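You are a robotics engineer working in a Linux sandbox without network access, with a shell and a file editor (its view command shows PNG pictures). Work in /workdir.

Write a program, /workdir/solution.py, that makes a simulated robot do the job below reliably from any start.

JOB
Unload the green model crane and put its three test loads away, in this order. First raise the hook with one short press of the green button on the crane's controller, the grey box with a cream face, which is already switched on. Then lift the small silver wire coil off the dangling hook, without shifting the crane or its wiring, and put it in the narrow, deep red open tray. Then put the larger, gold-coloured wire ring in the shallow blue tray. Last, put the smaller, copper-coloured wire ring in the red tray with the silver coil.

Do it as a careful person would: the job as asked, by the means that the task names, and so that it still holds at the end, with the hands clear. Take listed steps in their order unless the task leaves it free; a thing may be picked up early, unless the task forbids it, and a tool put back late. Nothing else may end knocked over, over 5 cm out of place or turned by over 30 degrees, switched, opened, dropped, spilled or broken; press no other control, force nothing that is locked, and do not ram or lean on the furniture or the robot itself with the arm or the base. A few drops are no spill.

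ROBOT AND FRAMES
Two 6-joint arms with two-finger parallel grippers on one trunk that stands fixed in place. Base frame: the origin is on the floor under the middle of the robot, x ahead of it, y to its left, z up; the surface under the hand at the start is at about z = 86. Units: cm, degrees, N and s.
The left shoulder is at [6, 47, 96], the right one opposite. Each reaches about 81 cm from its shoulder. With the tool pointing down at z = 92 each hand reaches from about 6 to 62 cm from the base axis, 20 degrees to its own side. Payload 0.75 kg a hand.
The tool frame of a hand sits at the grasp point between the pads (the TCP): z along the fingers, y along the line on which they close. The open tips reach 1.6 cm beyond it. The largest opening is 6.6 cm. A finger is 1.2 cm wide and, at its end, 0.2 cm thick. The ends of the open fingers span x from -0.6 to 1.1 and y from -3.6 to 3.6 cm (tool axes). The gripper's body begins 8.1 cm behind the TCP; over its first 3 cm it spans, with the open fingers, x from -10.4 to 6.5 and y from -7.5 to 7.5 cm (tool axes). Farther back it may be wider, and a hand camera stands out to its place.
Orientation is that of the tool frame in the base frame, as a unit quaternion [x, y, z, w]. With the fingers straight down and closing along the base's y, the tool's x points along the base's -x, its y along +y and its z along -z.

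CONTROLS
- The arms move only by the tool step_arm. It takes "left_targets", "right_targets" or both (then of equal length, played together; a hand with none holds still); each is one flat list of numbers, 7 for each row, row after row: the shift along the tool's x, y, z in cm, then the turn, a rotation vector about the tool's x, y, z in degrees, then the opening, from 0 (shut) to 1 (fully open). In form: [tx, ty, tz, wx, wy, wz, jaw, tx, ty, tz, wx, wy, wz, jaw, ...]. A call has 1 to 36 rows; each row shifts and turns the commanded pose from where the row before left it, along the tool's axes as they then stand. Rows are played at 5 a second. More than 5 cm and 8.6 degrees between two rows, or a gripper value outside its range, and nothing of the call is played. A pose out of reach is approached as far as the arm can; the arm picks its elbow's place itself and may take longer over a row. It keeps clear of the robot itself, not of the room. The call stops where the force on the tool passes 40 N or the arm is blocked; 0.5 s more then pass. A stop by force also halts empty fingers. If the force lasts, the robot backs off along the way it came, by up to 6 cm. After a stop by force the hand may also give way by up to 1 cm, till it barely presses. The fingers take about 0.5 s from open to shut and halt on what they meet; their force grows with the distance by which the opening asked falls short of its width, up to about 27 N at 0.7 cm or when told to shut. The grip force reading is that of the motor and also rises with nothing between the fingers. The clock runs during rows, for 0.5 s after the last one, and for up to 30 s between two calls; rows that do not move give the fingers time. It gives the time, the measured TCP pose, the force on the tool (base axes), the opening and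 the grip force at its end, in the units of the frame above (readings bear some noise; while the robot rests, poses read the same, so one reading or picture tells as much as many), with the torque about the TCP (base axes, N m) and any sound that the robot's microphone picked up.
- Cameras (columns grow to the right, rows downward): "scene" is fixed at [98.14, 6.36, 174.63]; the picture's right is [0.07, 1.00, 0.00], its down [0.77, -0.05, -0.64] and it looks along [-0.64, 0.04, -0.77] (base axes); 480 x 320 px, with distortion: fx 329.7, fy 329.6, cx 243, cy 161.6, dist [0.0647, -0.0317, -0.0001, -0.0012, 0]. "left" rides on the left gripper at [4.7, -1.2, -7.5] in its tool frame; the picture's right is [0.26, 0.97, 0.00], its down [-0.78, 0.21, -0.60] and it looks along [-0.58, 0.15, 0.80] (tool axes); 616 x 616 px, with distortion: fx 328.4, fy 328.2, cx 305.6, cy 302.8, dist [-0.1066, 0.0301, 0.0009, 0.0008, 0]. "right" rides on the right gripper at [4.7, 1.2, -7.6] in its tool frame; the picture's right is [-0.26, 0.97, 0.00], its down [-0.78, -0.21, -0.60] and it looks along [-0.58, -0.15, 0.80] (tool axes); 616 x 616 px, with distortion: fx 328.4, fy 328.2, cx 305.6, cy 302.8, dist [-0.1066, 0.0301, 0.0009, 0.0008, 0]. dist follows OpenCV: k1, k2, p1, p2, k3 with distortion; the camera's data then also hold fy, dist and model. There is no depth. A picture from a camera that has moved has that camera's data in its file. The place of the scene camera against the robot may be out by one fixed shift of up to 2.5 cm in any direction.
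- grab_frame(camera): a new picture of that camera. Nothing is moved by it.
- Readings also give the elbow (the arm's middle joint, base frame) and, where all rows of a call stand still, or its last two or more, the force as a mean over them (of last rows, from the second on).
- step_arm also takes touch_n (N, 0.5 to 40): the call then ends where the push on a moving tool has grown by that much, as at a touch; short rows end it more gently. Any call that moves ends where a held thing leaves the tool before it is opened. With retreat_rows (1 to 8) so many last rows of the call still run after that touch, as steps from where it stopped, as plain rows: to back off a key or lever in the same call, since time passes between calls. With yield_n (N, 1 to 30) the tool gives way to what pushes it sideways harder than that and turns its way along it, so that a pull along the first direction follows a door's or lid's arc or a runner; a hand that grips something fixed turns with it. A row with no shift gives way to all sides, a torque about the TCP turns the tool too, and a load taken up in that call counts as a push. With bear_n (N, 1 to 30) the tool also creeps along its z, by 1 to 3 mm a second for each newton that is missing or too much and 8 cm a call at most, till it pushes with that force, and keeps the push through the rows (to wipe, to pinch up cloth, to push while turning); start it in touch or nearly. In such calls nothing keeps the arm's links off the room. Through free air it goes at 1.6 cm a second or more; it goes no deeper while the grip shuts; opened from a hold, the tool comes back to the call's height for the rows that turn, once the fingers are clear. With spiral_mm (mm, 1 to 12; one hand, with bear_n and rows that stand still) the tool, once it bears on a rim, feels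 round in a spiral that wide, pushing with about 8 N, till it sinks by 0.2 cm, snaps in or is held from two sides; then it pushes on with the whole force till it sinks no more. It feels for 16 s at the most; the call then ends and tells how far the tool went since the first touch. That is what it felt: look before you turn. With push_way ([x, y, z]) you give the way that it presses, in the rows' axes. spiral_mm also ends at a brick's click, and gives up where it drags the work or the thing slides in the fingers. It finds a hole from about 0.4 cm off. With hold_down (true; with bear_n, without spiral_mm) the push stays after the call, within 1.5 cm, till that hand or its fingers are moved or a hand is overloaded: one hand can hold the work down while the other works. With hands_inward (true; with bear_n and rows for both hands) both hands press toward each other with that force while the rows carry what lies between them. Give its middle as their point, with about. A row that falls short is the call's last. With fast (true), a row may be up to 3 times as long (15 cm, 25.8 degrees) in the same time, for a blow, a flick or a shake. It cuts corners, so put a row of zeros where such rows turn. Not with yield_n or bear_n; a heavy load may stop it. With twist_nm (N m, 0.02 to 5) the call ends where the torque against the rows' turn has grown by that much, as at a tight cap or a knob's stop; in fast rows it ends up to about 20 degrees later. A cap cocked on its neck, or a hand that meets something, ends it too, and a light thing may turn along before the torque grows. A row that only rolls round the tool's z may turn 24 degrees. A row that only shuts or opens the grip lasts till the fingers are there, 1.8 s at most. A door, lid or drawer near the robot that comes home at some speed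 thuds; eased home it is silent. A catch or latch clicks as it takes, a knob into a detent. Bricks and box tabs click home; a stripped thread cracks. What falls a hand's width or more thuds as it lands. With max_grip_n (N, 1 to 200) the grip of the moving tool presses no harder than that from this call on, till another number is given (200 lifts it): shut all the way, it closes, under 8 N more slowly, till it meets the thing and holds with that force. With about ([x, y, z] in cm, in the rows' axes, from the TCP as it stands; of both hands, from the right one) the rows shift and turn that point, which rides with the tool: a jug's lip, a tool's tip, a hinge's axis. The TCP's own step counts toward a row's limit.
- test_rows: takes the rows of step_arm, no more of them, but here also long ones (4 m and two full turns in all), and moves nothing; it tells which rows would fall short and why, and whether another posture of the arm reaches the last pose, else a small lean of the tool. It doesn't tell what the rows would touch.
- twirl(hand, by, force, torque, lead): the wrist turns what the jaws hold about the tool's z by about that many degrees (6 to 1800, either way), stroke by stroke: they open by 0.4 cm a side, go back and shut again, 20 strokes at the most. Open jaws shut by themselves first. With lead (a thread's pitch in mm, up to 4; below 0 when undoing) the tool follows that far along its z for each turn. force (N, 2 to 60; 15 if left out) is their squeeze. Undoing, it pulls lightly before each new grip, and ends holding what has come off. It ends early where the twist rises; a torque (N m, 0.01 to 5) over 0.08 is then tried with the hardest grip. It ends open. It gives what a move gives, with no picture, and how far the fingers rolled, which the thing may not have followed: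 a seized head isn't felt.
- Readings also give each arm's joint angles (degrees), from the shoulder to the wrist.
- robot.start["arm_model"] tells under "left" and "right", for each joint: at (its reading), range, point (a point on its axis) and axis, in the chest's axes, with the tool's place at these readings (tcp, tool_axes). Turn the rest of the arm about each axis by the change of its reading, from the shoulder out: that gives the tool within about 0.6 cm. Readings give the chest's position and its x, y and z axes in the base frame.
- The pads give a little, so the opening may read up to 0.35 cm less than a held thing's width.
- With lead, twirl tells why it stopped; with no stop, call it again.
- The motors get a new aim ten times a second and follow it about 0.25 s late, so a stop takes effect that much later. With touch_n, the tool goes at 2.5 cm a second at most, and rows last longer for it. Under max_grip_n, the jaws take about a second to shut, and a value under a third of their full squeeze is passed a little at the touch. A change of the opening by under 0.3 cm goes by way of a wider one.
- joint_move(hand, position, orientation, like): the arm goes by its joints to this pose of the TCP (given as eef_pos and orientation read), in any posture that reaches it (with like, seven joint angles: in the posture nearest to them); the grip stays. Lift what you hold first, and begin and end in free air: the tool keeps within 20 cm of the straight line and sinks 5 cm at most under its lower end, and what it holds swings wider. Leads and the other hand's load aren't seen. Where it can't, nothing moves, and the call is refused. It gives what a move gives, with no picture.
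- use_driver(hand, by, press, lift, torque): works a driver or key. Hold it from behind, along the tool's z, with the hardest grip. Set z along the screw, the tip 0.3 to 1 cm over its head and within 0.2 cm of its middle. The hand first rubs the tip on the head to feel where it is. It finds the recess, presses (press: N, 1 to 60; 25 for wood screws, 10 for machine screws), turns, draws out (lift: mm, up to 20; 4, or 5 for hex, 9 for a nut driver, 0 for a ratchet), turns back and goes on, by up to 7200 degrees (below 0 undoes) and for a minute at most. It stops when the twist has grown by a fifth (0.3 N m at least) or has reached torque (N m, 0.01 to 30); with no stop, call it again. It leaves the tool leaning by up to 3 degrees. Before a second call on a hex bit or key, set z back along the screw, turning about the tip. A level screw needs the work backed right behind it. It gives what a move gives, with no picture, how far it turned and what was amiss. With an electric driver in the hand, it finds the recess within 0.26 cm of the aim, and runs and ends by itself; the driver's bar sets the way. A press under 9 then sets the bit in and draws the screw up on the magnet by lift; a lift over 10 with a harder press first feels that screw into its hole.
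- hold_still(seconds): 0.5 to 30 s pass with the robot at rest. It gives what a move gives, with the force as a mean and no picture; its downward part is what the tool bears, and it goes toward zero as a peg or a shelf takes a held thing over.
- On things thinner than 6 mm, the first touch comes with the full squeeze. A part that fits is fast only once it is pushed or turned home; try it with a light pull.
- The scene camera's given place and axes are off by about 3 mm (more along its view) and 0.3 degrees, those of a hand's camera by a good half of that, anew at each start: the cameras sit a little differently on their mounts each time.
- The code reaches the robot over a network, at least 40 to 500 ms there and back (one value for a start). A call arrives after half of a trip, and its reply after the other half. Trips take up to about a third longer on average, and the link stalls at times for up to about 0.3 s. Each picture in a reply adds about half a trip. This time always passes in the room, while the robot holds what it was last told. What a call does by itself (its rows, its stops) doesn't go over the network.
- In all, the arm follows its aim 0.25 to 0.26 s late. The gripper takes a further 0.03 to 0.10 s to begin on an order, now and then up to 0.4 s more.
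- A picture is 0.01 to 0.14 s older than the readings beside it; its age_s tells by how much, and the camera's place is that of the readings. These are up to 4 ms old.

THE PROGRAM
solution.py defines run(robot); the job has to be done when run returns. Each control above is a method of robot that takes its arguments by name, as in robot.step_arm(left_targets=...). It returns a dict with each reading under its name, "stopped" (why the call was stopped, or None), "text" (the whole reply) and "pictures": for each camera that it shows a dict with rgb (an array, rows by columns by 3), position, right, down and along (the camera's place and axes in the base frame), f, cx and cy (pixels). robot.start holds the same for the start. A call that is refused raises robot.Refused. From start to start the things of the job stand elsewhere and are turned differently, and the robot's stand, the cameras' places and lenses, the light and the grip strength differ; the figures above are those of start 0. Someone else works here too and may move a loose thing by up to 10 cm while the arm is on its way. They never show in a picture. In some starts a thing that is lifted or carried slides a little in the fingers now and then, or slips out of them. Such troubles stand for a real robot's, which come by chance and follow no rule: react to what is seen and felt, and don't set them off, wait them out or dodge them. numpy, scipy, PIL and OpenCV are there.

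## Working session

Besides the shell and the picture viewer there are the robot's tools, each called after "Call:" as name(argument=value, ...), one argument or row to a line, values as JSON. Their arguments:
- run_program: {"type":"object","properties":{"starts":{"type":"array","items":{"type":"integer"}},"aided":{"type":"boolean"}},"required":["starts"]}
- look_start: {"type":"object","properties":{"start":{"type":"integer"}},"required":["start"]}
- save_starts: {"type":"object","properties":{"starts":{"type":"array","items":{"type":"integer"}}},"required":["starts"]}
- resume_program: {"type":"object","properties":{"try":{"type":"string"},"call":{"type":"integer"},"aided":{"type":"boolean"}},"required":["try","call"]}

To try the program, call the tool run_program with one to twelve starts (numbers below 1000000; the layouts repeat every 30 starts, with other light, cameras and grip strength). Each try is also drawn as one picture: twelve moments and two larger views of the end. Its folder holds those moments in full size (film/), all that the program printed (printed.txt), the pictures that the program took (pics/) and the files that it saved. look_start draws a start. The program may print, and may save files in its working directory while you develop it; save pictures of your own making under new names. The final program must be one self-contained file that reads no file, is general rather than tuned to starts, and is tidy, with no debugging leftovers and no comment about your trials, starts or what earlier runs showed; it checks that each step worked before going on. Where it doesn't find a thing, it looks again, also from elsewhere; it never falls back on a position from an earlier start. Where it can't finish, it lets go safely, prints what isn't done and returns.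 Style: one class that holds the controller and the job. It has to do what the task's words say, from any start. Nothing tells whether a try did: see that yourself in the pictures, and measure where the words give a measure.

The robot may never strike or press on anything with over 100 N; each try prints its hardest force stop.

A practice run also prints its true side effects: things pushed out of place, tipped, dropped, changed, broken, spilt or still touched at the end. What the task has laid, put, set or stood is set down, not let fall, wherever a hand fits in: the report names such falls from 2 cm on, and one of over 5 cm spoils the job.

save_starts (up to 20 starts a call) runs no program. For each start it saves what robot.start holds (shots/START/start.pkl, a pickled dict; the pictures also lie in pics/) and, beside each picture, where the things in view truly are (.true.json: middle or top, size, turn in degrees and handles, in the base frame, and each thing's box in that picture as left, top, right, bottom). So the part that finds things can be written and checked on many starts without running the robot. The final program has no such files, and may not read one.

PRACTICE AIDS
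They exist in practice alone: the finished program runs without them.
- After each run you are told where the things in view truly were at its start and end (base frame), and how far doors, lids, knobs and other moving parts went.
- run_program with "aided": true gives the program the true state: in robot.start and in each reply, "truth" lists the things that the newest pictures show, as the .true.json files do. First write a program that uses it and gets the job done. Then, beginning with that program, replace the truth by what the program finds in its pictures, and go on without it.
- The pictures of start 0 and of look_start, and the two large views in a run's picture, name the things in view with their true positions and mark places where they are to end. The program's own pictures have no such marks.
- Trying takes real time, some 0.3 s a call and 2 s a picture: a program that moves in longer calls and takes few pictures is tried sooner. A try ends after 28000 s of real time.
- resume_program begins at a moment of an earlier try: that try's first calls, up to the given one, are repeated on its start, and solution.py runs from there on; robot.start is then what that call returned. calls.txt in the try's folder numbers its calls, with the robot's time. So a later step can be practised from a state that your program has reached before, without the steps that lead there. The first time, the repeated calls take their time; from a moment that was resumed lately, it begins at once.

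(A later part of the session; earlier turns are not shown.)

View /workdir/tmp/v.png

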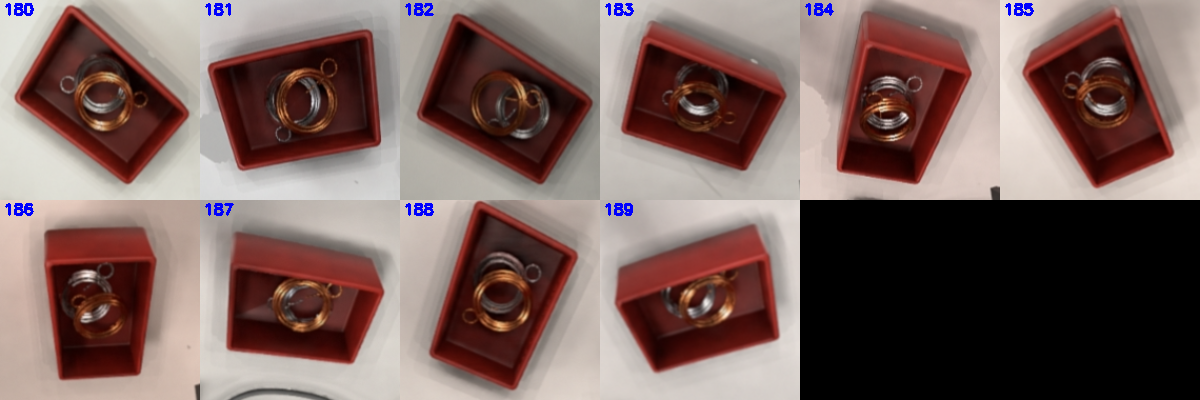

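Call:
run_program(
  starts=[190,191,192,193,194,195,196,197,198,199],
)

```text
start 190: the program ran to its end; ended at 223 s after 113 calls; force stops 0; side effects: none; picture: runs/035_start190/film.png
truly, at the start (base frame, cm): hook up button middle [54.2, 10.0, 90.3], slid to -0.0 (shut 0.0, open 0.3); solder coil middle [62.3, -10.5, 91.7], turned -118.0 degrees; small red tray middle [35.7, 5.0, 87.0], turned -120.0 degrees; brass wire coil middle [42.7, -27.0, 86.2], turned -90.0 degrees; blue load tray middle [31.4, -9.3, 86.4], turned -20.0 degrees; copper wire coil middle [47.7, -17.0, 86.2], turned -90.0 degrees; blue shop towel middle [37.3, 56.3, 86.1]; crane controller plug middle [55.3, 64.0, 90.3], turned -90.0 degrees; hoist line middle [62.3, -10.5, 96.3], slid to 0.0 (shut -4.4, open 6.9); crane controller cord middle [51.7, 45.1, 87.0]; crane hook middle [62.3, -10.5, 93.7], turned to -0.0 degrees (shut -100.0, open 100.0); connector box middle [60.2, -10.9, 88.0], turned -85.0 degrees; steel rule middle [62.3, -21.7, 86.0], turned -77.0 degrees; crane boom middle [67.0, -15.4, 95.2], turned to -0.0 degrees (shut 0.0, open 360.0); control cable middle [56.7, -2.7, 86.3]; model crane middle [66.4, -17.0, 89.8], turned -90.0 degrees
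truly, at the end (base frame, cm): hook up button middle [54.2, 10.0, 90.3], slid to -0.0 (shut 0.0, open 0.3); solder coil middle [36.4, 5.1, 86.6], turned -80.0 degrees; small red tray middle [35.7, 5.0, 87.0], turned -120.0 degrees; brass wire coil middle [31.2, -9.3, 86.6], turned -70.0 degrees; blue load tray middle [31.4, -9.3, 86.4], turned -20.0 degrees; blue shop towel middle [37.3, 56.3, 86.1]; crane controller cord middle [51.7, 45.1, 87.0]; swing left button middle [54.2, 17.4, 90.3], slid to -0.0 (shut 0.0, open 0.3); hoist line middle [62.4, -10.5, 97.8], slid to -1.49 (shut -4.4, open 6.9); crane hook middle [62.4, -10.5, 95.2], turned to 3.0 degrees (shut -100.0, open 100.0); connector box middle [60.2, -10.9, 88.0], turned -85.0 degrees; steel rule middle [62.3, -21.7, 86.0], turned -77.0 degrees; swing right button middle [54.2, 14.4, 90.3], slid to -0.0 (shut 0.0, open 0.3); practice circuit board middle [61.8, 32.0, 86.5], turned -90.0 degrees; crane power switch middle [57.9, 17.1, 90.3], turned to 12.0 degrees (shut -12.0, open 12.0); control cable middle [56.7, -2.7, 86.3]
truly, parts that move: hook up button slides from 0 (shut) to 3 (open) mm: -0 at the start, -0 to -0 on the way, -0 at the end; hoist line slides from -44 (shut) to 69 (open) mm: 0 at the start, -14.9 to 0 on the way, -14.9 at the end; crane hook turns from -100 (shut) to 100 (open) degrees: -0 at the start, -0 to 3 on the way, 3 at the end; crane boom turns from 0 (shut) to 360 (open) degrees: -0 at the start, -0 to -0 on the way, -0 at the end; swing left button slides from 0 (shut) to 3 (open) mm: -0 at the start, -0 to -0 on the way, -0 at the end; swing right button slides from 0 (shut) to 3 (open) mm: -0 at the start, -0 to -0 on the way, -0 at the end; crane power switch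 turns from -12 (shut) to 12 (open) degrees: 12 at the start, 12 to 12 on the way, 12 at the end; hook down button slides from 0 (shut) to 3 (open) mm: -0 at the start, -0 to -0 on the way, -0 at the end
Done: raise the hook
Done: put the silver load in the red tray
Done: put the gold load in the blue tray
Done: put the copper load in the red tray

start 191: the program ran to its end; ended at 263 s after 113 calls; force stops 0; side effects: none; picture: runs/035_start191/film.png
truly, at the start (base frame, cm): hook up button middle [54.2, 15.0, 90.3], slid to -0.0 (shut 0.0, open 0.3); small red tray middle [47.0, 2.0, 87.0], turned -86.0 degrees; brass wire coil middle [42.7, -22.0, 86.2], turned -90.0 degrees; blue load tray middle [38.9, -16.8, 86.4], turned 152.0 degrees; copper wire coil middle [47.7, -12.0, 86.2], turned -90.0 degrees; blue shop towel middle [37.3, 61.3, 86.1]; crane controller plug middle [55.3, 69.0, 90.3], turned -90.0 degrees; crane controller cord middle [51.7, 50.1, 87.0]; steel rule middle [62.3, -16.7, 86.0], turned -77.0 degrees; connector box middle [60.2, -5.9, 88.0], turned -85.0 degrees; crane boom middle [67.0, -10.4, 95.2], turned to -0.0 degrees (shut 0.0, open 360.0); model crane middle [66.4, -12.0, 89.8], turned -90.0 degrees; slewing gear middle [66.2, -10.1, 88.1], turned to -0.0 degrees (shut 0.0, open 360.0); control cable middle [56.7, 2.3, 86.3]; big flat screwdriver middle [68.0, -29.8, 87.5], turned 63.0 degrees; servo lead middle [66.4, -5.3, 89.3]
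truly, at the end (base frame, cm): hook up button middle [54.2, 15.0, 90.3], slid to -0.0 (shut 0.0, open 0.3); solder coil middle [46.7, 2.1, 86.6], turned -121.0 degrees; small red tray middle [47.0, 2.0, 87.0], turned -86.0 degrees; brass wire coil middle [39.0, -17.0, 86.6], turned 9.0 degrees; blue load tray middle [38.9, -16.8, 86.4], turned 152.0 degrees; crane controller cord middle [51.7, 50.1, 87.0]; blue shop towel middle [37.3, 61.3, 86.1]; swing left button middle [54.2, 22.4, 90.3], slid to -0.0 (shut 0.0, open 0.3); swing right button middle [54.2, 19.4, 90.3], slid to -0.0 (shut 0.0, open 0.3); crane power switch middle [57.9, 22.1, 90.3], turned to 12.0 degrees (shut -12.0, open 12.0); steel rule middle [62.3, -16.7, 86.0], turned -77.0 degrees; crane controller middle [55.8, 17.2, 88.0], turned -90.0 degrees; hoist line middle [62.4, -5.4, 97.9], slid to -1.6 (shut -4.4, open 6.9); crane hook middle [62.3, -5.4, 95.3], turned to 6.4 degrees (shut -100.0, open 100.0); connector box middle [60.2, -5.9, 88.0], turned -85.0 degrees; hook down button middle [54.2, 12.0, 90.3], slid to -0.0 (shut 0.0, open 0.3)
truly, parts that move: hook up button slides from 0 (shut) to 3 (open) mm: -0 at the start, -0 to -0 on the way, -0 at the end; crane boom turns from 0 (shut) to 360 (open) degrees: -0 at the start, -0 to -0 on the way, 0 at the end; slewing gear turns from 0 (shut) to 360 (open) degrees: -0 at the start, -0 to -0 on the way, 0 at the end; swing left button slides from 0 (shut) to 3 (open) mm: -0 at the start, -0 to -0 on the way, -0 at the end; swing right button slides from 0 (shut) to 3 (open) mm: -0 at the start, -0 to -0 on the way, -0 at the end; crane power switch turns from -12 (shut) to 12 (open) degrees: 12 at the start, 12 to 12 on the way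, 12 at the end; hook down button slides from 0 (shut) to 3 (open) mm: -0 at the start, -0 to -0 on the way, -0 at the end; speed dial turns from -60 (shut) to 60 (open) degrees: -0 at the start, -0 to -0 on the way, -0 at the end
Done: raise the hook
Done: put the silver load in the red tray
Done: put the gold load in the blue tray
Done: put the copper load in the red tray

start 192: the program ran to its end; ended at 306 s after 125 calls; force stops 0; side effects: none; picture: runs/035_start192/film.png
truly, at the start (base frame, cm): hook up button middle [49.2, 15.0, 90.3], slid to -0.0 (shut 0.0, open 0.3); solder coil middle [57.3, -5.5, 91.7], turned -118.0 degrees; small red tray middle [30.5, 10.0, 87.0], turned 86.0 degrees; brass wire coil middle [37.7, -22.0, 86.2], turned -90.0 degrees; blue load tray middle [30.0, 1.8, 86.4], turned -130.0 degrees; copper wire coil middle [42.7, -12.0, 86.2], turned -90.0 degrees; blue shop towel middle [32.3, 61.3, 86.1]; crane controller plug middle [50.3, 69.0, 90.3], turned -90.0 degrees; hoist line middle [57.3, -5.5, 96.3], slid to 0.0 (shut -4.4, open 6.9); crane hook middle [57.3, -5.5, 93.7], turned to -0.0 degrees (shut -100.0, open 100.0); crane controller cord middle [46.7, 50.1, 87.0]; connector box middle [55.2, -5.9, 88.0], turned -85.0 degrees; crane boom middle [62.0, -10.4, 95.2], turned to -0.0 degrees (shut 0.0, open 360.0); steel rule middle [57.3, -16.7, 86.0], turned -77.0 degrees; control cable middle [51.7, 2.3, 86.3]; model crane middle [61.4, -12.0, 89.8], turned -90.0 degrees
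truly, at the end (base frame, cm): hook up button middle [49.2, 15.0, 90.3], slid to -0.0 (shut 0.0, open 0.3); solder coil middle [30.7, 10.5, 86.6], turned -136.0 degrees; small red tray middle [30.6, 10.1, 87.0], turned 86.0 degrees; brass wire coil middle [29.9, 1.6, 86.6], turned -16.0 degrees; blue load tray middle [30.0, 1.8, 86.4], turned -130.0 degrees; copper wire coil middle [30.5, 10.0, 86.9], turned -53.0 degrees; crane controller cord middle [46.7, 50.1, 87.0]; swing left button middle [49.2, 22.4, 90.3], slid to -0.0 (shut 0.0, open 0.3); swing right button middle [49.2, 19.4, 90.3], slid to -0.0 (shut 0.0, open 0.3); crane power switch middle [52.9, 22.1, 90.3], turned to 12.0 degrees (shut -12.0, open 12.0); steel rule middle [57.3, -16.7, 86.0], turned -77.0 degrees; hoist line middle [57.4, -5.5, 98.0], slid to -1.66 (shut -4.4, open 6.9); crane hook middle [57.3, -5.4, 95.4], turned to 1.7 degrees (shut -100.0, open 100.0); crane controller middle [50.8, 17.2, 88.0], turned -90.0 degrees; connector box middle [55.2, -5.9, 88.0], turned -85.0 degrees; crane boom middle [62.0, -10.4, 95.2], turned to 0.0 degrees (shut 0.0, open 360.0)
truly, parts that move: hook up button slides from 0 (shut) to 3 (open) mm: -0 at the start, -0 to -0 on the way, -0 at the end; hoist line slides from -44 (shut) to 69 (open) mm: 0 at the start, -16.6 to 0 on the way, -16.6 at the end; crane hook turns from -100 (shut) to 100 (open) degrees: -0 at the start, -0 to 1.7 on the way, 1.7 at the end; crane boom turns from 0 (shut) to 360 (open) degrees: -0 at the start, -0 to -0 on the way, 0 at the end; swing left button slides from 0 (shut) to 3 (open) mm: -0 at the start, -0 to -0 on the way, -0 at the end; swing right button slides from 0 (shut) to 3 (open) mm: -0 at the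 start, -0 to -0 on the way, -0 at the end; crane power switch turns from -12 (shut) to 12 (open) degrees: 12 at the start, 12 to 12 on the way, 12 at the end; hook down button slides from 0 (shut) to 3 (open) mm: -0 at the start, -0 to -0 on the way, -0 at the end
Done: raise the hook
Done: put the silver load in the red tray
Done: put the gold load in the blue tray
Done: put the copper load in the red tray

start 193: the program ran to its end; ended at 267 s after 112 calls; force stops 0; side effects: none; picture: runs/035_start193/film.png
truly, at the start (base frame, cm): hook up button middle [54.2, 10.0, 90.3], slid to -0.0 (shut 0.0, open 0.3); solder coil middle [62.3, -10.5, 91.7], turned -118.0 degrees; small red tray middle [53.1, -10.5, 87.0], turned 90.0 degrees; brass wire coil middle [42.7, -27.0, 86.2], turned -90.0 degrees; blue load tray middle [37.7, -21.7, 86.4], turned -63.0 degrees; copper wire coil middle [47.7, -17.0, 86.2], turned -90.0 degrees; blue shop towel middle [37.3, 56.3, 86.1]; crane controller plug middle [55.3, 64.0, 90.3], turned -90.0 degrees; crane controller cord middle [51.7, 45.1, 87.0]; hoist line middle [62.3, -10.5, 96.3], slid to 0.0 (shut -4.4, open 6.9); soldering iron rest middle [67.1, 49.0, 88.3], turned -90.0 degrees; crane hook middle [62.3, -10.5, 93.7], turned to -0.0 degrees (shut -100.0, open 100.0); soldering iron middle [67.6, 49.0, 89.7], turned 180.0 degrees; solder reel middle [73.0, 61.0, 87.4], turned -90.0 degrees; connector box middle [60.2, -10.9, 88.0], turned -85.0 degrees; control cable middle [56.7, -2.7, 86.3]
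truly, at the end (base frame, cm): hook up button middle [54.2, 10.0, 90.3], slid to -0.0 (shut 0.0, open 0.3); solder coil middle [52.6, -10.6, 86.6], turned -130.0 degrees; small red tray middle [53.1, -10.5, 87.0], turned 90.0 degrees; brass wire coil middle [37.8, -21.9, 86.6], turned -16.0 degrees; blue load tray middle [37.7, -21.7, 86.4], turned -63.0 degrees; blue shop towel middle [37.3, 56.3, 86.1]; crane controller cord middle [51.7, 45.1, 87.0]; hoist line middle [62.4, -10.4, 97.9], slid to -1.6 (shut -4.4, open 6.9); swing left button middle [54.2, 17.4, 90.3], slid to -0.0 (shut 0.0, open 0.3); crane hook middle [62.4, -10.5, 95.3], turned to 0.6 degrees (shut -100.0, open 100.0); connector box middle [60.2, -10.9, 88.0], turned -85.0 degrees; steel rule middle [62.3, -21.7, 86.0], turned -77.0 degrees; swing right button middle [54.2, 14.4, 90.3], slid to -0.0 (shut 0.0, open 0.3); practice circuit board middle [61.8, 32.0, 86.5], turned -90.0 degrees; crane power switch middle [57.9, 17.1, 90.3], turned to 12.0 degrees (shut -12.0, open 12.0); control cable middle [56.7, -2.7, 86.3]
truly, parts that move: hook up button slides from 0 (shut) to 3 (open) mm: -0 at the start, -0 to -0 on the way, -0 at the end; hoist line slides from -44 (shut) to 69 (open) mm: 0 at the start, -16 to 0 on the way, -16 at the end; crane hook turns from -100 (shut) to 100 (open) degrees: -0 at the start, -0 to 0.6 on the way, 0.6 at the end; swing left button slides from 0 (shut) to 3 (open) mm: -0 at the start, -0 to -0 on the way, -0 at the end; swing right button slides from 0 (shut) to 3 (open) mm: -0 at the start, -0 to -0 on the way, -0 at the end; crane power switch turns from -12 (shut) to 12 (open) degrees: 12 at the start, 12 to 12 on the way, 12 at the end; hook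 down button slides from 0 (shut) to 3 (open) mm: -0 at the start, -0 to -0 on the way, -0 at the end; speed dial turns from -60 (shut) to 60 (open) degrees: -0 at the start, -0 to -0 on the way, -0 at the end
Done: raise the hook
Done: put the silver load in the red tray
Done: put the gold load in the blue tray
Done: put the copper load in the red tray

start 194: the program ran to its end; ended at 227 s after 115 calls; force stops 0; side effects: none; picture: runs/035_start194/film.png
truly, at the start (base frame, cm): hook up button middle [54.2, 10.0, 90.3], slid to -0.0 (shut 0.0, open 0.3); solder coil middle [62.3, -10.5, 91.7], turned -118.0 degrees; small red tray middle [48.5, -3.2, 87.0], turned 84.0 degrees; brass wire coil middle [42.7, -27.0, 86.2], turned -90.0 degrees; blue load tray middle [35.6, -12.3, 86.4], turned -24.0 degrees; copper wire coil middle [47.7, -17.0, 86.2], turned -90.0 degrees; blue shop towel middle [37.3, 56.3, 86.1]; crane controller plug middle [55.3, 64.0, 90.3], turned -90.0 degrees; crane controller cord middle [51.7, 45.1, 87.0]; hoist line middle [62.3, -10.5, 96.3], slid to 0.0 (shut -4.4, open 6.9); crane hook middle [62.3, -10.5, 93.7], turned to -0.0 degrees (shut -100.0, open 100.0); connector box middle [60.2, -10.9, 88.0], turned -85.0 degrees; crane boom middle [67.0, -15.4, 95.2], turned to -0.0 degrees (shut 0.0, open 360.0); steel rule middle [62.3, -21.7, 86.0], turned -77.0 degrees; model crane middle [66.4, -17.0, 89.8], turned -90.0 degrees; control cable middle [56.7, -2.7, 86.3]
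truly, at the end (base frame, cm): hook up button middle [54.2, 10.0, 90.3], slid to -0.0 (shut 0.0, open 0.3); solder coil middle [48.2, -3.2, 86.6], turned -136.0 degrees; small red tray middle [48.5, -3.2, 87.0], turned 84.0 degrees; brass wire coil middle [35.5, -12.3, 86.6], turned -77.0 degrees; blue load tray middle [35.6, -12.3, 86.4], turned -24.0 degrees; crane controller cord middle [51.7, 45.1, 87.0]; swing left button middle [54.2, 17.4, 90.3], slid to -0.0 (shut 0.0, open 0.3); hoist line middle [62.3, -10.4, 98.0], slid to -1.65 (shut -4.4, open 6.9); crane hook middle [62.3, -10.4, 95.4], turned to 2.6 degrees (shut -100.0, open 100.0); connector box middle [60.2, -10.9, 88.0], turned -85.0 degrees; steel rule middle [62.3, -21.7, 86.0], turned -77.0 degrees; swing right button middle [54.2, 14.4, 90.3], slid to -0.0 (shut 0.0, open 0.3); crane power switch middle [57.9, 17.1, 90.3], turned to 12.0 degrees (shut -12.0, open 12.0); control cable middle [56.7, -2.7, 86.3]; crane boom middle [67.0, -15.4, 95.2], turned to 0.0 degrees (shut 0.0, open 360.0); red wire middle [62.5, -8.1, 87.9]
truly, parts that move: hook up button slides from 0 (shut) to 3 (open) mm: -0 at the start, -0 to -0 on the way, -0 at the end; hoist line slides from -44 (shut) to 69 (open) mm: 0 at the start, -16.5 to 0 on the way, -16.5 at the end; crane hook turns from -100 (shut) to 100 (open) degrees: -0 at the start, -0.3 to 2.6 on the way, 2.6 at the end; crane boom turns from 0 (shut) to 360 (open) degrees: -0 at the start, -0 to -0 on the way, 0 at the end; swing left button slides from 0 (shut) to 3 (open) mm: -0 at the start, -0 to -0 on the way, -0 at the end; swing right button slides from 0 (shut) to 3 (open) mm: -0 at the start, -0 to -0 on the way, -0 at the end; crane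 power switch turns from -12 (shut) to 12 (open) degrees: 12 at the start, 12 to 12 on the way, 12 at the end; hook down button slides from 0 (shut) to 3 (open) mm: -0 at the start, -0 to -0 on the way, -0 at the end
Done: raise the hook
Done: put the silver load in the red tray
Done: put the gold load in the blue tray
Done: put the copper load in the red tray

start 195: the program ran to its end; ended at 225 s after 113 calls; force stops 0; side effects: none; picture: runs/035_start195/film.png
truly, at the start (base frame, cm): hook up button middle [54.2, 10.0, 90.3], slid to -0.0 (shut 0.0, open 0.3); solder coil middle [62.3, -10.5, 91.7], turned -118.0 degrees; small red tray middle [48.5, -8.4, 87.0], turned 12.0 degrees; brass wire coil middle [42.7, -27.0, 86.2], turned -90.0 degrees; blue load tray middle [41.2, -15.4, 86.4], turned -159.0 degrees; copper wire coil middle [47.7, -17.0, 86.2], turned -90.0 degrees; blue shop towel middle [37.3, 56.3, 86.1]; crane controller plug middle [55.3, 64.0, 90.3], turned -90.0 degrees; crane controller cord middle [51.7, 45.1, 87.0]; hoist line middle [62.3, -10.5, 96.3], slid to 0.0 (shut -4.4, open 6.9); crane hook middle [62.3, -10.5, 93.7], turned to -0.0 degrees (shut -100.0, open 100.0); steel rule middle [62.3, -21.7, 86.0], turned -77.0 degrees; connector box middle [60.2, -10.9, 88.0], turned -85.0 degrees; crane boom middle [67.0, -15.4, 95.2], turned to -0.0 degrees (shut 0.0, open 360.0); soldering iron rest middle [67.1, 49.0, 88.3], turned -90.0 degrees; model crane middle [66.4, -17.0, 89.8], turned -90.0 degrees
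truly, at the end (base frame, cm): hook up button middle [54.2, 10.0, 90.3], slid to -0.0 (shut 0.0, open 0.3); solder coil middle [48.6, -8.4, 86.6], turned -105.0 degrees; small red tray middle [48.5, -8.4, 87.0], turned 12.0 degrees; blue load tray middle [41.2, -15.4, 86.4], turned -159.0 degrees; blue shop towel middle [37.3, 56.3, 86.1]; crane controller cord middle [51.7, 45.1, 87.0]; swing left button middle [54.2, 17.4, 90.3], slid to -0.0 (shut 0.0, open 0.3); hoist line middle [62.4, -10.5, 97.8], slid to -1.54 (shut -4.4, open 6.9); crane hook middle [62.4, -10.4, 95.3], turned to 4.4 degrees (shut -100.0, open 100.0); connector box middle [60.2, -10.9, 88.0], turned -85.0 degrees; steel rule middle [62.3, -21.7, 86.0], turned -77.0 degrees; swing right button middle [54.2, 14.4, 90.3], slid to -0.0 (shut 0.0, open 0.3); practice circuit board middle [61.8, 32.0, 86.5], turned -90.0 degrees; crane power switch middle [57.9, 17.1, 90.3], turned to 12.0 degrees (shut -12.0, open 12.0); control cable middle [56.7, -2.7, 86.3]; crane boom middle [67.0, -15.4, 95.2], turned to 0.0 degrees (shut 0.0, open 360.0)
truly, parts that move: hook up button slides from 0 (shut) to 3 (open) mm: -0 at the start, -0 to -0 on the way, -0 at the end; hoist line slides from -44 (shut) to 69 (open) mm: 0 at the start, -15.4 to 0 on the way, -15.4 at the end; crane hook turns from -100 (shut) to 100 (open) degrees: -0 at the start, -0.2 to 4.4 on the way, 4.4 at the end; crane boom turns from 0 (shut) to 360 (open) degrees: -0 at the start, -0 to -0 on the way, 0 at the end; swing left button slides from 0 (shut) to 3 (open) mm: -0 at the start, -0 to -0 on the way, -0 at the end; swing right button slides from 0 (shut) to 3 (open) mm: -0 at the start, -0 to -0 on the way, -0 at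 the end; crane power switch turns from -12 (shut) to 12 (open) degrees: 12 at the start, 12 to 12 on the way, 12 at the end; hook down button slides from 0 (shut) to 3 (open) mm: -0 at the start, -0 to -0 on the way, -0 at the end
Done: raise the hook
Done: put the silver load in the red tray
Done: put the gold load in the blue tray
Done: put the copper load in the red tray

start 196: the program ran to its end; ended at 275 s after 124 calls; force stops 0; side effects: none; picture: runs/035_start196/film.png
truly, at the start (base frame, cm): hook up button middle [49.2, 20.0, 90.3], slid to -0.0 (shut 0.0, open 0.3); small red tray middle [41.2, 0.8, 87.0], turned 129.0 degrees; brass wire coil middle [37.7, -17.0, 86.2], turned -90.0 degrees; blue load tray middle [30.2, 3.2, 86.4], turned -31.0 degrees; copper wire coil middle [42.7, -7.0, 86.2], turned -90.0 degrees; blue shop towel middle [32.3, 66.3, 86.1]; crane controller plug middle [50.3, 74.0, 90.3], turned -90.0 degrees; crane controller cord middle [46.7, 55.1, 87.0]; connector box middle [55.2, -0.9, 88.0], turned -85.0 degrees; steel rule middle [57.3, -11.7, 86.0], turned -77.0 degrees; crane boom middle [62.0, -5.4, 95.2], turned to -0.0 degrees (shut 0.0, open 360.0); model crane middle [61.4, -7.0, 89.8], turned -90.0 degrees; control cable middle [51.7, 7.3, 86.3]; slewing gear middle [61.2, -5.0, 88.1], turned to -0.0 degrees (shut 0.0, open 360.0); driver board middle [57.2, 1.9, 87.0], turned -90.0 degrees; soldering iron rest middle [62.1, 59.0, 88.3], turned -90.0 degrees
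truly, at the end (base frame, cm): hook up button middle [49.2, 20.0, 90.3], slid to -0.0 (shut 0.0, open 0.3); solder coil middle [41.1, 0.4, 86.6], turned -87.0 degrees; small red tray middle [41.2, 0.8, 87.0], turned 129.0 degrees; brass wire coil middle [30.0, 3.3, 86.6], turned -67.0 degrees; blue load tray middle [30.2, 3.2, 86.4], turned -32.0 degrees; copper wire coil middle [41.7, 1.2, 86.8], turned 164.0 degrees; swing left button middle [49.2, 27.4, 90.3], slid to -0.0 (shut 0.0, open 0.3); swing right button middle [49.2, 24.4, 90.3], slid to -0.0 (shut 0.0, open 0.3); crane power switch middle [52.9, 27.1, 90.3], turned to 12.0 degrees (shut -12.0, open 12.0); crane controller cord middle [46.7, 55.1, 87.0]; crane controller middle [50.8, 22.2, 88.0], turned -90.0 degrees; hook down button middle [49.2, 17.0, 90.3], slid to -0.0 (shut 0.0, open 0.3); practice circuit board middle [56.8, 42.0, 86.5], turned -90.0 degrees; cell tester middle [51.5, -44.5, 87.1], turned -90.0 degrees; speed dial middle [52.7, 17.5, 90.7], turned to -0.0 degrees (shut -60.0, open 60.0); steel rule middle [57.3, -11.7, 86.0], turned -77.0 degrees
truly, parts that move: hook up button slides from 0 (shut) to 3 (open) mm: -0 at the start, -0 to -0 on the way, -0 at the end; crane boom turns from 0 (shut) to 360 (open) degrees: -0 at the start, -0 to -0 on the way, -0 at the end; slewing gear turns from 0 (shut) to 360 (open) degrees: -0 at the start, -0 to -0 on the way, -0 at the end; swing left button slides from 0 (shut) to 3 (open) mm: -0 at the start, -0 to -0 on the way, -0 at the end; swing right button slides from 0 (shut) to 3 (open) mm: -0 at the start, -0 to -0 on the way, -0 at the end; crane power switch turns from -12 (shut) to 12 (open) degrees: 12 at the start, 12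 to 12 on the way, 12 at the end; hook down button slides from 0 (shut) to 3 (open) mm: -0 at the start, -0 to -0 on the way, -0 at the end; speed dial turns from -60 (shut) to 60 (open) degrees: -0 at the start, -0 to -0 on the way, -0 at the end
Done: raise the hook
Done: put the silver load in the red tray
Done: put the gold load in the blue tray
Done: put the copper load in the red tray

start 197: the program ran to its end; ended at 235 s after 121 calls; force stops 0; side effects: none; picture: runs/035_start197/film.png
truly, at the start (base frame, cm): hook up button middle [54.2, 15.0, 90.3], slid to -0.0 (shut 0.0, open 0.3); solder coil middle [62.3, -5.5, 91.7], turned -118.0 degrees; small red tray middle [49.5, 1.6, 87.0], turned 175.0 degrees; brass wire coil middle [42.7, -22.0, 86.2], turned -90.0 degrees; blue load tray middle [49.5, -19.0, 86.4], turned 130.0 degrees; copper wire coil middle [47.7, -12.0, 86.2], turned -90.0 degrees; hook down button middle [54.2, 12.0, 90.3], slid to -0.0 (shut 0.0, open 0.3); swing right button middle [54.2, 19.4, 90.3], slid to -0.0 (shut 0.0, open 0.3); hoist line middle [62.3, -5.5, 96.3], slid to 0.0 (shut -4.4, open 6.9); steel rule middle [62.3, -16.7, 86.0], turned -77.0 degrees; speed dial middle [57.7, 12.5, 90.7], turned to -0.0 degrees (shut -60.0, open 60.0); crane hook middle [62.3, -5.5, 93.7], turned to -0.0 degrees (shut -100.0, open 100.0); swing left button middle [54.2, 22.4, 90.3], slid to -0.0 (shut 0.0, open 0.3); connector box middle [60.2, -5.9, 88.0], turned -85.0 degrees; crane controller middle [55.8, 17.2, 88.0], turned -90.0 degrees; crane boom middle [67.0, -10.4, 95.2], turned to -0.0 degrees (shut 0.0, open 360.0)
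truly, at the end (base frame, cm): hook up button middle [54.2, 15.0, 90.3], slid to -0.0 (shut 0.0, open 0.3); solder coil middle [49.4, 1.5, 86.6], turned -71.0 degrees; small red tray middle [49.5, 1.6, 87.0], turned 174.0 degrees; brass wire coil middle [52.3, -24.7, 86.6], turned -98.0 degrees; blue load tray middle [52.5, -24.8, 86.4], turned 128.0 degrees; copper wire coil middle [49.7, 2.5, 86.8], turned -144.0 degrees; swing left button middle [54.2, 22.4, 90.3], slid to -0.0 (shut 0.0, open 0.3); swing right button middle [54.2, 19.4, 90.3], slid to -0.0 (shut 0.0, open 0.3); steel rule middle [62.3, -16.7, 86.0], turned -77.0 degrees; hoist line middle [62.4, -5.5, 98.0], slid to -1.65 (shut -4.4, open 6.9); crane controller middle [55.8, 17.2, 88.0], turned -90.0 degrees; crane hook middle [62.4, -5.5, 95.4], turned to 4.5 degrees (shut -100.0, open 100.0); connector box middle [60.2, -5.9, 88.0], turned -85.0 degrees; hook down button middle [54.2, 12.0, 90.3], slid to -0.0 (shut 0.0, open 0.3); crane boom middle [67.0, -10.4, 95.2], turned to 0.0 degrees (shut 0.0, open 360.0); cell tester middle [56.5, -49.5, 87.1], turned -90.0 degrees
truly, parts that move: hook up button slides from 0 (shut) to 3 (open) mm: -0 at the start, -0 to -0 on the way, -0 at the end; hook down button slides from 0 (shut) to 3 (open) mm: -0 at the start, -0 to -0 on the way, -0 at the end; swing right button slides from 0 (shut) to 3 (open) mm: -0 at the start, -0 to -0 on the way, -0 at the end; hoist line slides from -44 (shut) to 69 (open) mm: 0 at the start, -16.5 to 0 on the way, -16.5 at the end; speed dial turns from -60 (shut) to 60 (open) degrees: -0 at the start, -0 to -0 on the way, -0 at the end; crane hook turns from -100 (shut) to 100 (open) degrees: -0 at the start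, -0 to 4.5 on the way, 4.5 at the end; swing left button slides from 0 (shut) to 3 (open) mm: -0 at the start, -0 to -0 on the way, -0 at the end; crane boom turns from 0 (shut) to 360 (open) degrees: -0 at the start, -0 to -0 on the way, 0 at the end
Done: raise the hook
Done: put the silver load in the red tray
Done: put the gold load in the blue tray
Done: put the copper load in the red tray

start 198: the program ran to its end; ended at 267 s after 111 calls; force stops 0; side effects: none; picture: runs/035_start198/film.png
truly, at the start (base frame, cm): hook up button middle [49.2, 10.0, 90.3], slid to -0.0 (shut 0.0, open 0.3); solder coil middle [57.3, -10.5, 91.7], turned -118.0 degrees; small red tray middle [45.4, -12.5, 87.0], turned 39.0 degrees; brass wire coil middle [37.7, -27.0, 86.2], turned -90.0 degrees; blue load tray middle [37.0, -18.5, 86.4], turned -15.0 degrees; copper wire coil middle [42.7, -17.0, 86.2], turned -90.0 degrees; crane controller plug middle [50.3, 64.0, 90.3], turned -90.0 degrees; blue shop towel middle [32.3, 56.3, 86.1]; crane controller cord middle [46.7, 45.1, 87.0]; soldering iron rest middle [62.1, 49.0, 88.3], turned -90.0 degrees; soldering iron middle [62.6, 49.0, 89.7], turned 180.0 degrees; solder reel middle [68.0, 61.0, 87.4], turned -90.0 degrees; crane hook middle [57.3, -10.5, 93.7], turned to -0.0 degrees (shut -100.0, open 100.0); crane boom middle [62.0, -15.4, 95.2], turned to -0.0 degrees (shut 0.0, open 360.0); connector box middle [55.2, -10.9, 88.0], turned -85.0 degrees; steel rule middle [57.3, -21.7, 86.0], turned -77.0 degrees
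truly, at the end (base frame, cm): hook up button middle [49.2, 10.0, 90.3], slid to -0.0 (shut 0.0, open 0.3); solder coil middle [45.5, -12.3, 86.6], turned 152.0 degrees; small red tray middle [45.4, -12.5, 87.0], turned 39.0 degrees; brass wire coil middle [36.7, -18.7, 86.6], turned -73.0 degrees; blue load tray middle [37.0, -18.5, 86.4], turned -15.0 degrees; crane controller cord middle [46.7, 45.1, 87.0]; hoist line middle [57.3, -10.4, 98.0], slid to -1.65 (shut -4.4, open 6.9); crane hook middle [57.3, -10.4, 95.4], turned to -1.0 degrees (shut -100.0, open 100.0); connector box middle [55.2, -10.9, 88.0], turned -85.0 degrees; steel rule middle [57.3, -21.7, 86.0], turned -77.0 degrees; swing left button middle [49.2, 17.4, 90.3], slid to -0.0 (shut 0.0, open 0.3); crane boom middle [62.0, -15.4, 95.2], turned to -0.0 degrees (shut 0.0, open 360.0); practice circuit board middle [56.8, 32.0, 86.5], turned -90.0 degrees; control cable middle [51.7, -2.7, 86.3]; swing right button middle [49.2, 14.4, 90.3], slid to -0.0 (shut 0.0, open 0.3); model crane middle [61.4, -17.0, 89.8], turned -90.0 degrees
truly, parts that move: hook up button slides from 0 (shut) to 3 (open) mm: -0 at the start, -0 to -0 on the way, -0 at the end; crane hook turns from -100 (shut) to 100 (open) degrees: -0 at the start, -1 to -0 on the way, -1 at the end; crane boom turns from 0 (shut) to 360 (open) degrees: -0 at the start, -0 to -0 on the way, -0 at the end; swing left button slides from 0 (shut) to 3 (open) mm: -0 at the start, -0 to -0 on the way, -0 at the end; swing right button slides from 0 (shut) to 3 (open) mm: -0 at the start, -0 to -0 on the way, -0 at the end; crane power switch turns from -12 (shut) to 12 (open) degrees: 12 at the start, 12 to 12 on the way, 12 at the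 end; heat dial turns from -60 (shut) to 60 (open) degrees: -60 at the start, -60 to -60 on the way, -60 at the end; hoist line slides from -15 (shut) to 24 (open) mm: 0 at the start, -5.5 to 0 on the way, -5.5 at the end
Done: raise the hook
Done: put the silver load in the red tray
Done: put the gold load in the blue tray
Done: put the copper load in the red tray

start 199: the program ran to its end; ended at 239 s after 116 calls; force stops 0; side effects: none; picture: runs/035_start199/film.png
truly, at the start (base frame, cm): hook up button middle [54.2, 15.0, 90.3], slid to -0.0 (shut 0.0, open 0.3); solder coil middle [62.3, -5.5, 91.7], turned -118.0 degrees; small red tray middle [34.3, 3.0, 87.0], turned 111.0 degrees; brass wire coil middle [42.7, -22.0, 86.2], turned -90.0 degrees; blue load tray middle [34.2, -22.8, 86.4], turned -157.0 degrees; copper wire coil middle [47.7, -12.0, 86.2], turned -90.0 degrees; blue shop towel middle [37.3, 61.3, 86.1]; crane controller plug middle [55.3, 69.0, 90.3], turned -90.0 degrees; crane controller cord middle [51.7, 50.1, 87.0]; hoist line middle [62.3, -5.5, 96.3], slid to 0.0 (shut -4.4, open 6.9); soldering iron rest middle [67.1, 54.0, 88.3], turned -90.0 degrees; crane hook middle [62.3, -5.5, 93.7], turned to -0.0 degrees (shut -100.0, open 100.0); soldering iron middle [67.6, 54.0, 89.7], turned 180.0 degrees; connector box middle [60.2, -5.9, 88.0], turned -85.0 degrees; solder reel middle [73.0, 66.0, 87.4], turned -90.0 degrees; steel rule middle [62.3, -16.7, 86.0], turned -77.0 degrees
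truly, at the end (base frame, cm): hook up button middle [54.2, 15.0, 90.3], slid to -0.0 (shut 0.0, open 0.3); solder coil middle [34.1, 2.7, 86.6], turned -106.0 degrees; small red tray middle [34.3, 3.0, 87.0], turned 111.0 degrees; brass wire coil middle [33.9, -23.1, 86.6], turned -41.0 degrees; blue load tray middle [34.2, -22.8, 86.4], turned -157.0 degrees; copper wire coil middle [34.2, 3.0, 86.9], turned -39.0 degrees; blue shop towel middle [37.3, 61.3, 86.1]; crane controller cord middle [51.7, 50.1, 87.0]; swing left button middle [54.2, 22.4, 90.3], slid to -0.0 (shut 0.0, open 0.3); swing right button middle [54.2, 19.4, 90.3], slid to -0.0 (shut 0.0, open 0.3); crane power switch middle [57.9, 22.1, 90.3], turned to 12.0 degrees (shut -12.0, open 12.0); hoist line middle [62.3, -5.4, 97.7], slid to -1.43 (shut -4.4, open 6.9); steel rule middle [62.3, -16.7, 86.0], turned -77.0 degrees; crane hook middle [62.3, -5.4, 95.2], turned to 2.8 degrees (shut -100.0, open 100.0); practice circuit board middle [61.8, 37.0, 86.5], turned -90.0 degrees; connector box middle [60.2, -5.9, 88.0], turned -85.0 degrees
truly, parts that move: hook up button slides from 0 (shut) to 3 (open) mm: -0 at the start, -0 to -0 on the way, -0 at the end; hoist line slides from -44 (shut) to 69 (open) mm: 0 at the start, -14.3 to 0 on the way, -14.3 at the end; crane hook turns from -100 (shut) to 100 (open) degrees: -0 at the start, -0.3 to 2.8 on the way, 2.8 at the end; swing left button slides from 0 (shut) to 3 (open) mm: -0 at the start, -0 to -0 on the way, -0 at the end; swing right button slides from 0 (shut) to 3 (open) mm: -0 at the start, -0 to -0 on the way, -0 at the end; crane power switch turns from -12 (shut) to 12 (open) degrees: 12 at the start, 12 to 12 on the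 way, 12 at the end; hook down button slides from 0 (shut) to 3 (open) mm: -0 at the start, -0 to -0 on the way, -0 at the end; speed dial turns from -60 (shut) to 60 (open) degrees: -0 at the start, -0 to -0 on the way, -0 at the end
Done: raise the hook
Done: put the silver load in the red tray
Done: put the gold load in the blue tray
Done: put the copper load in the red tray
```

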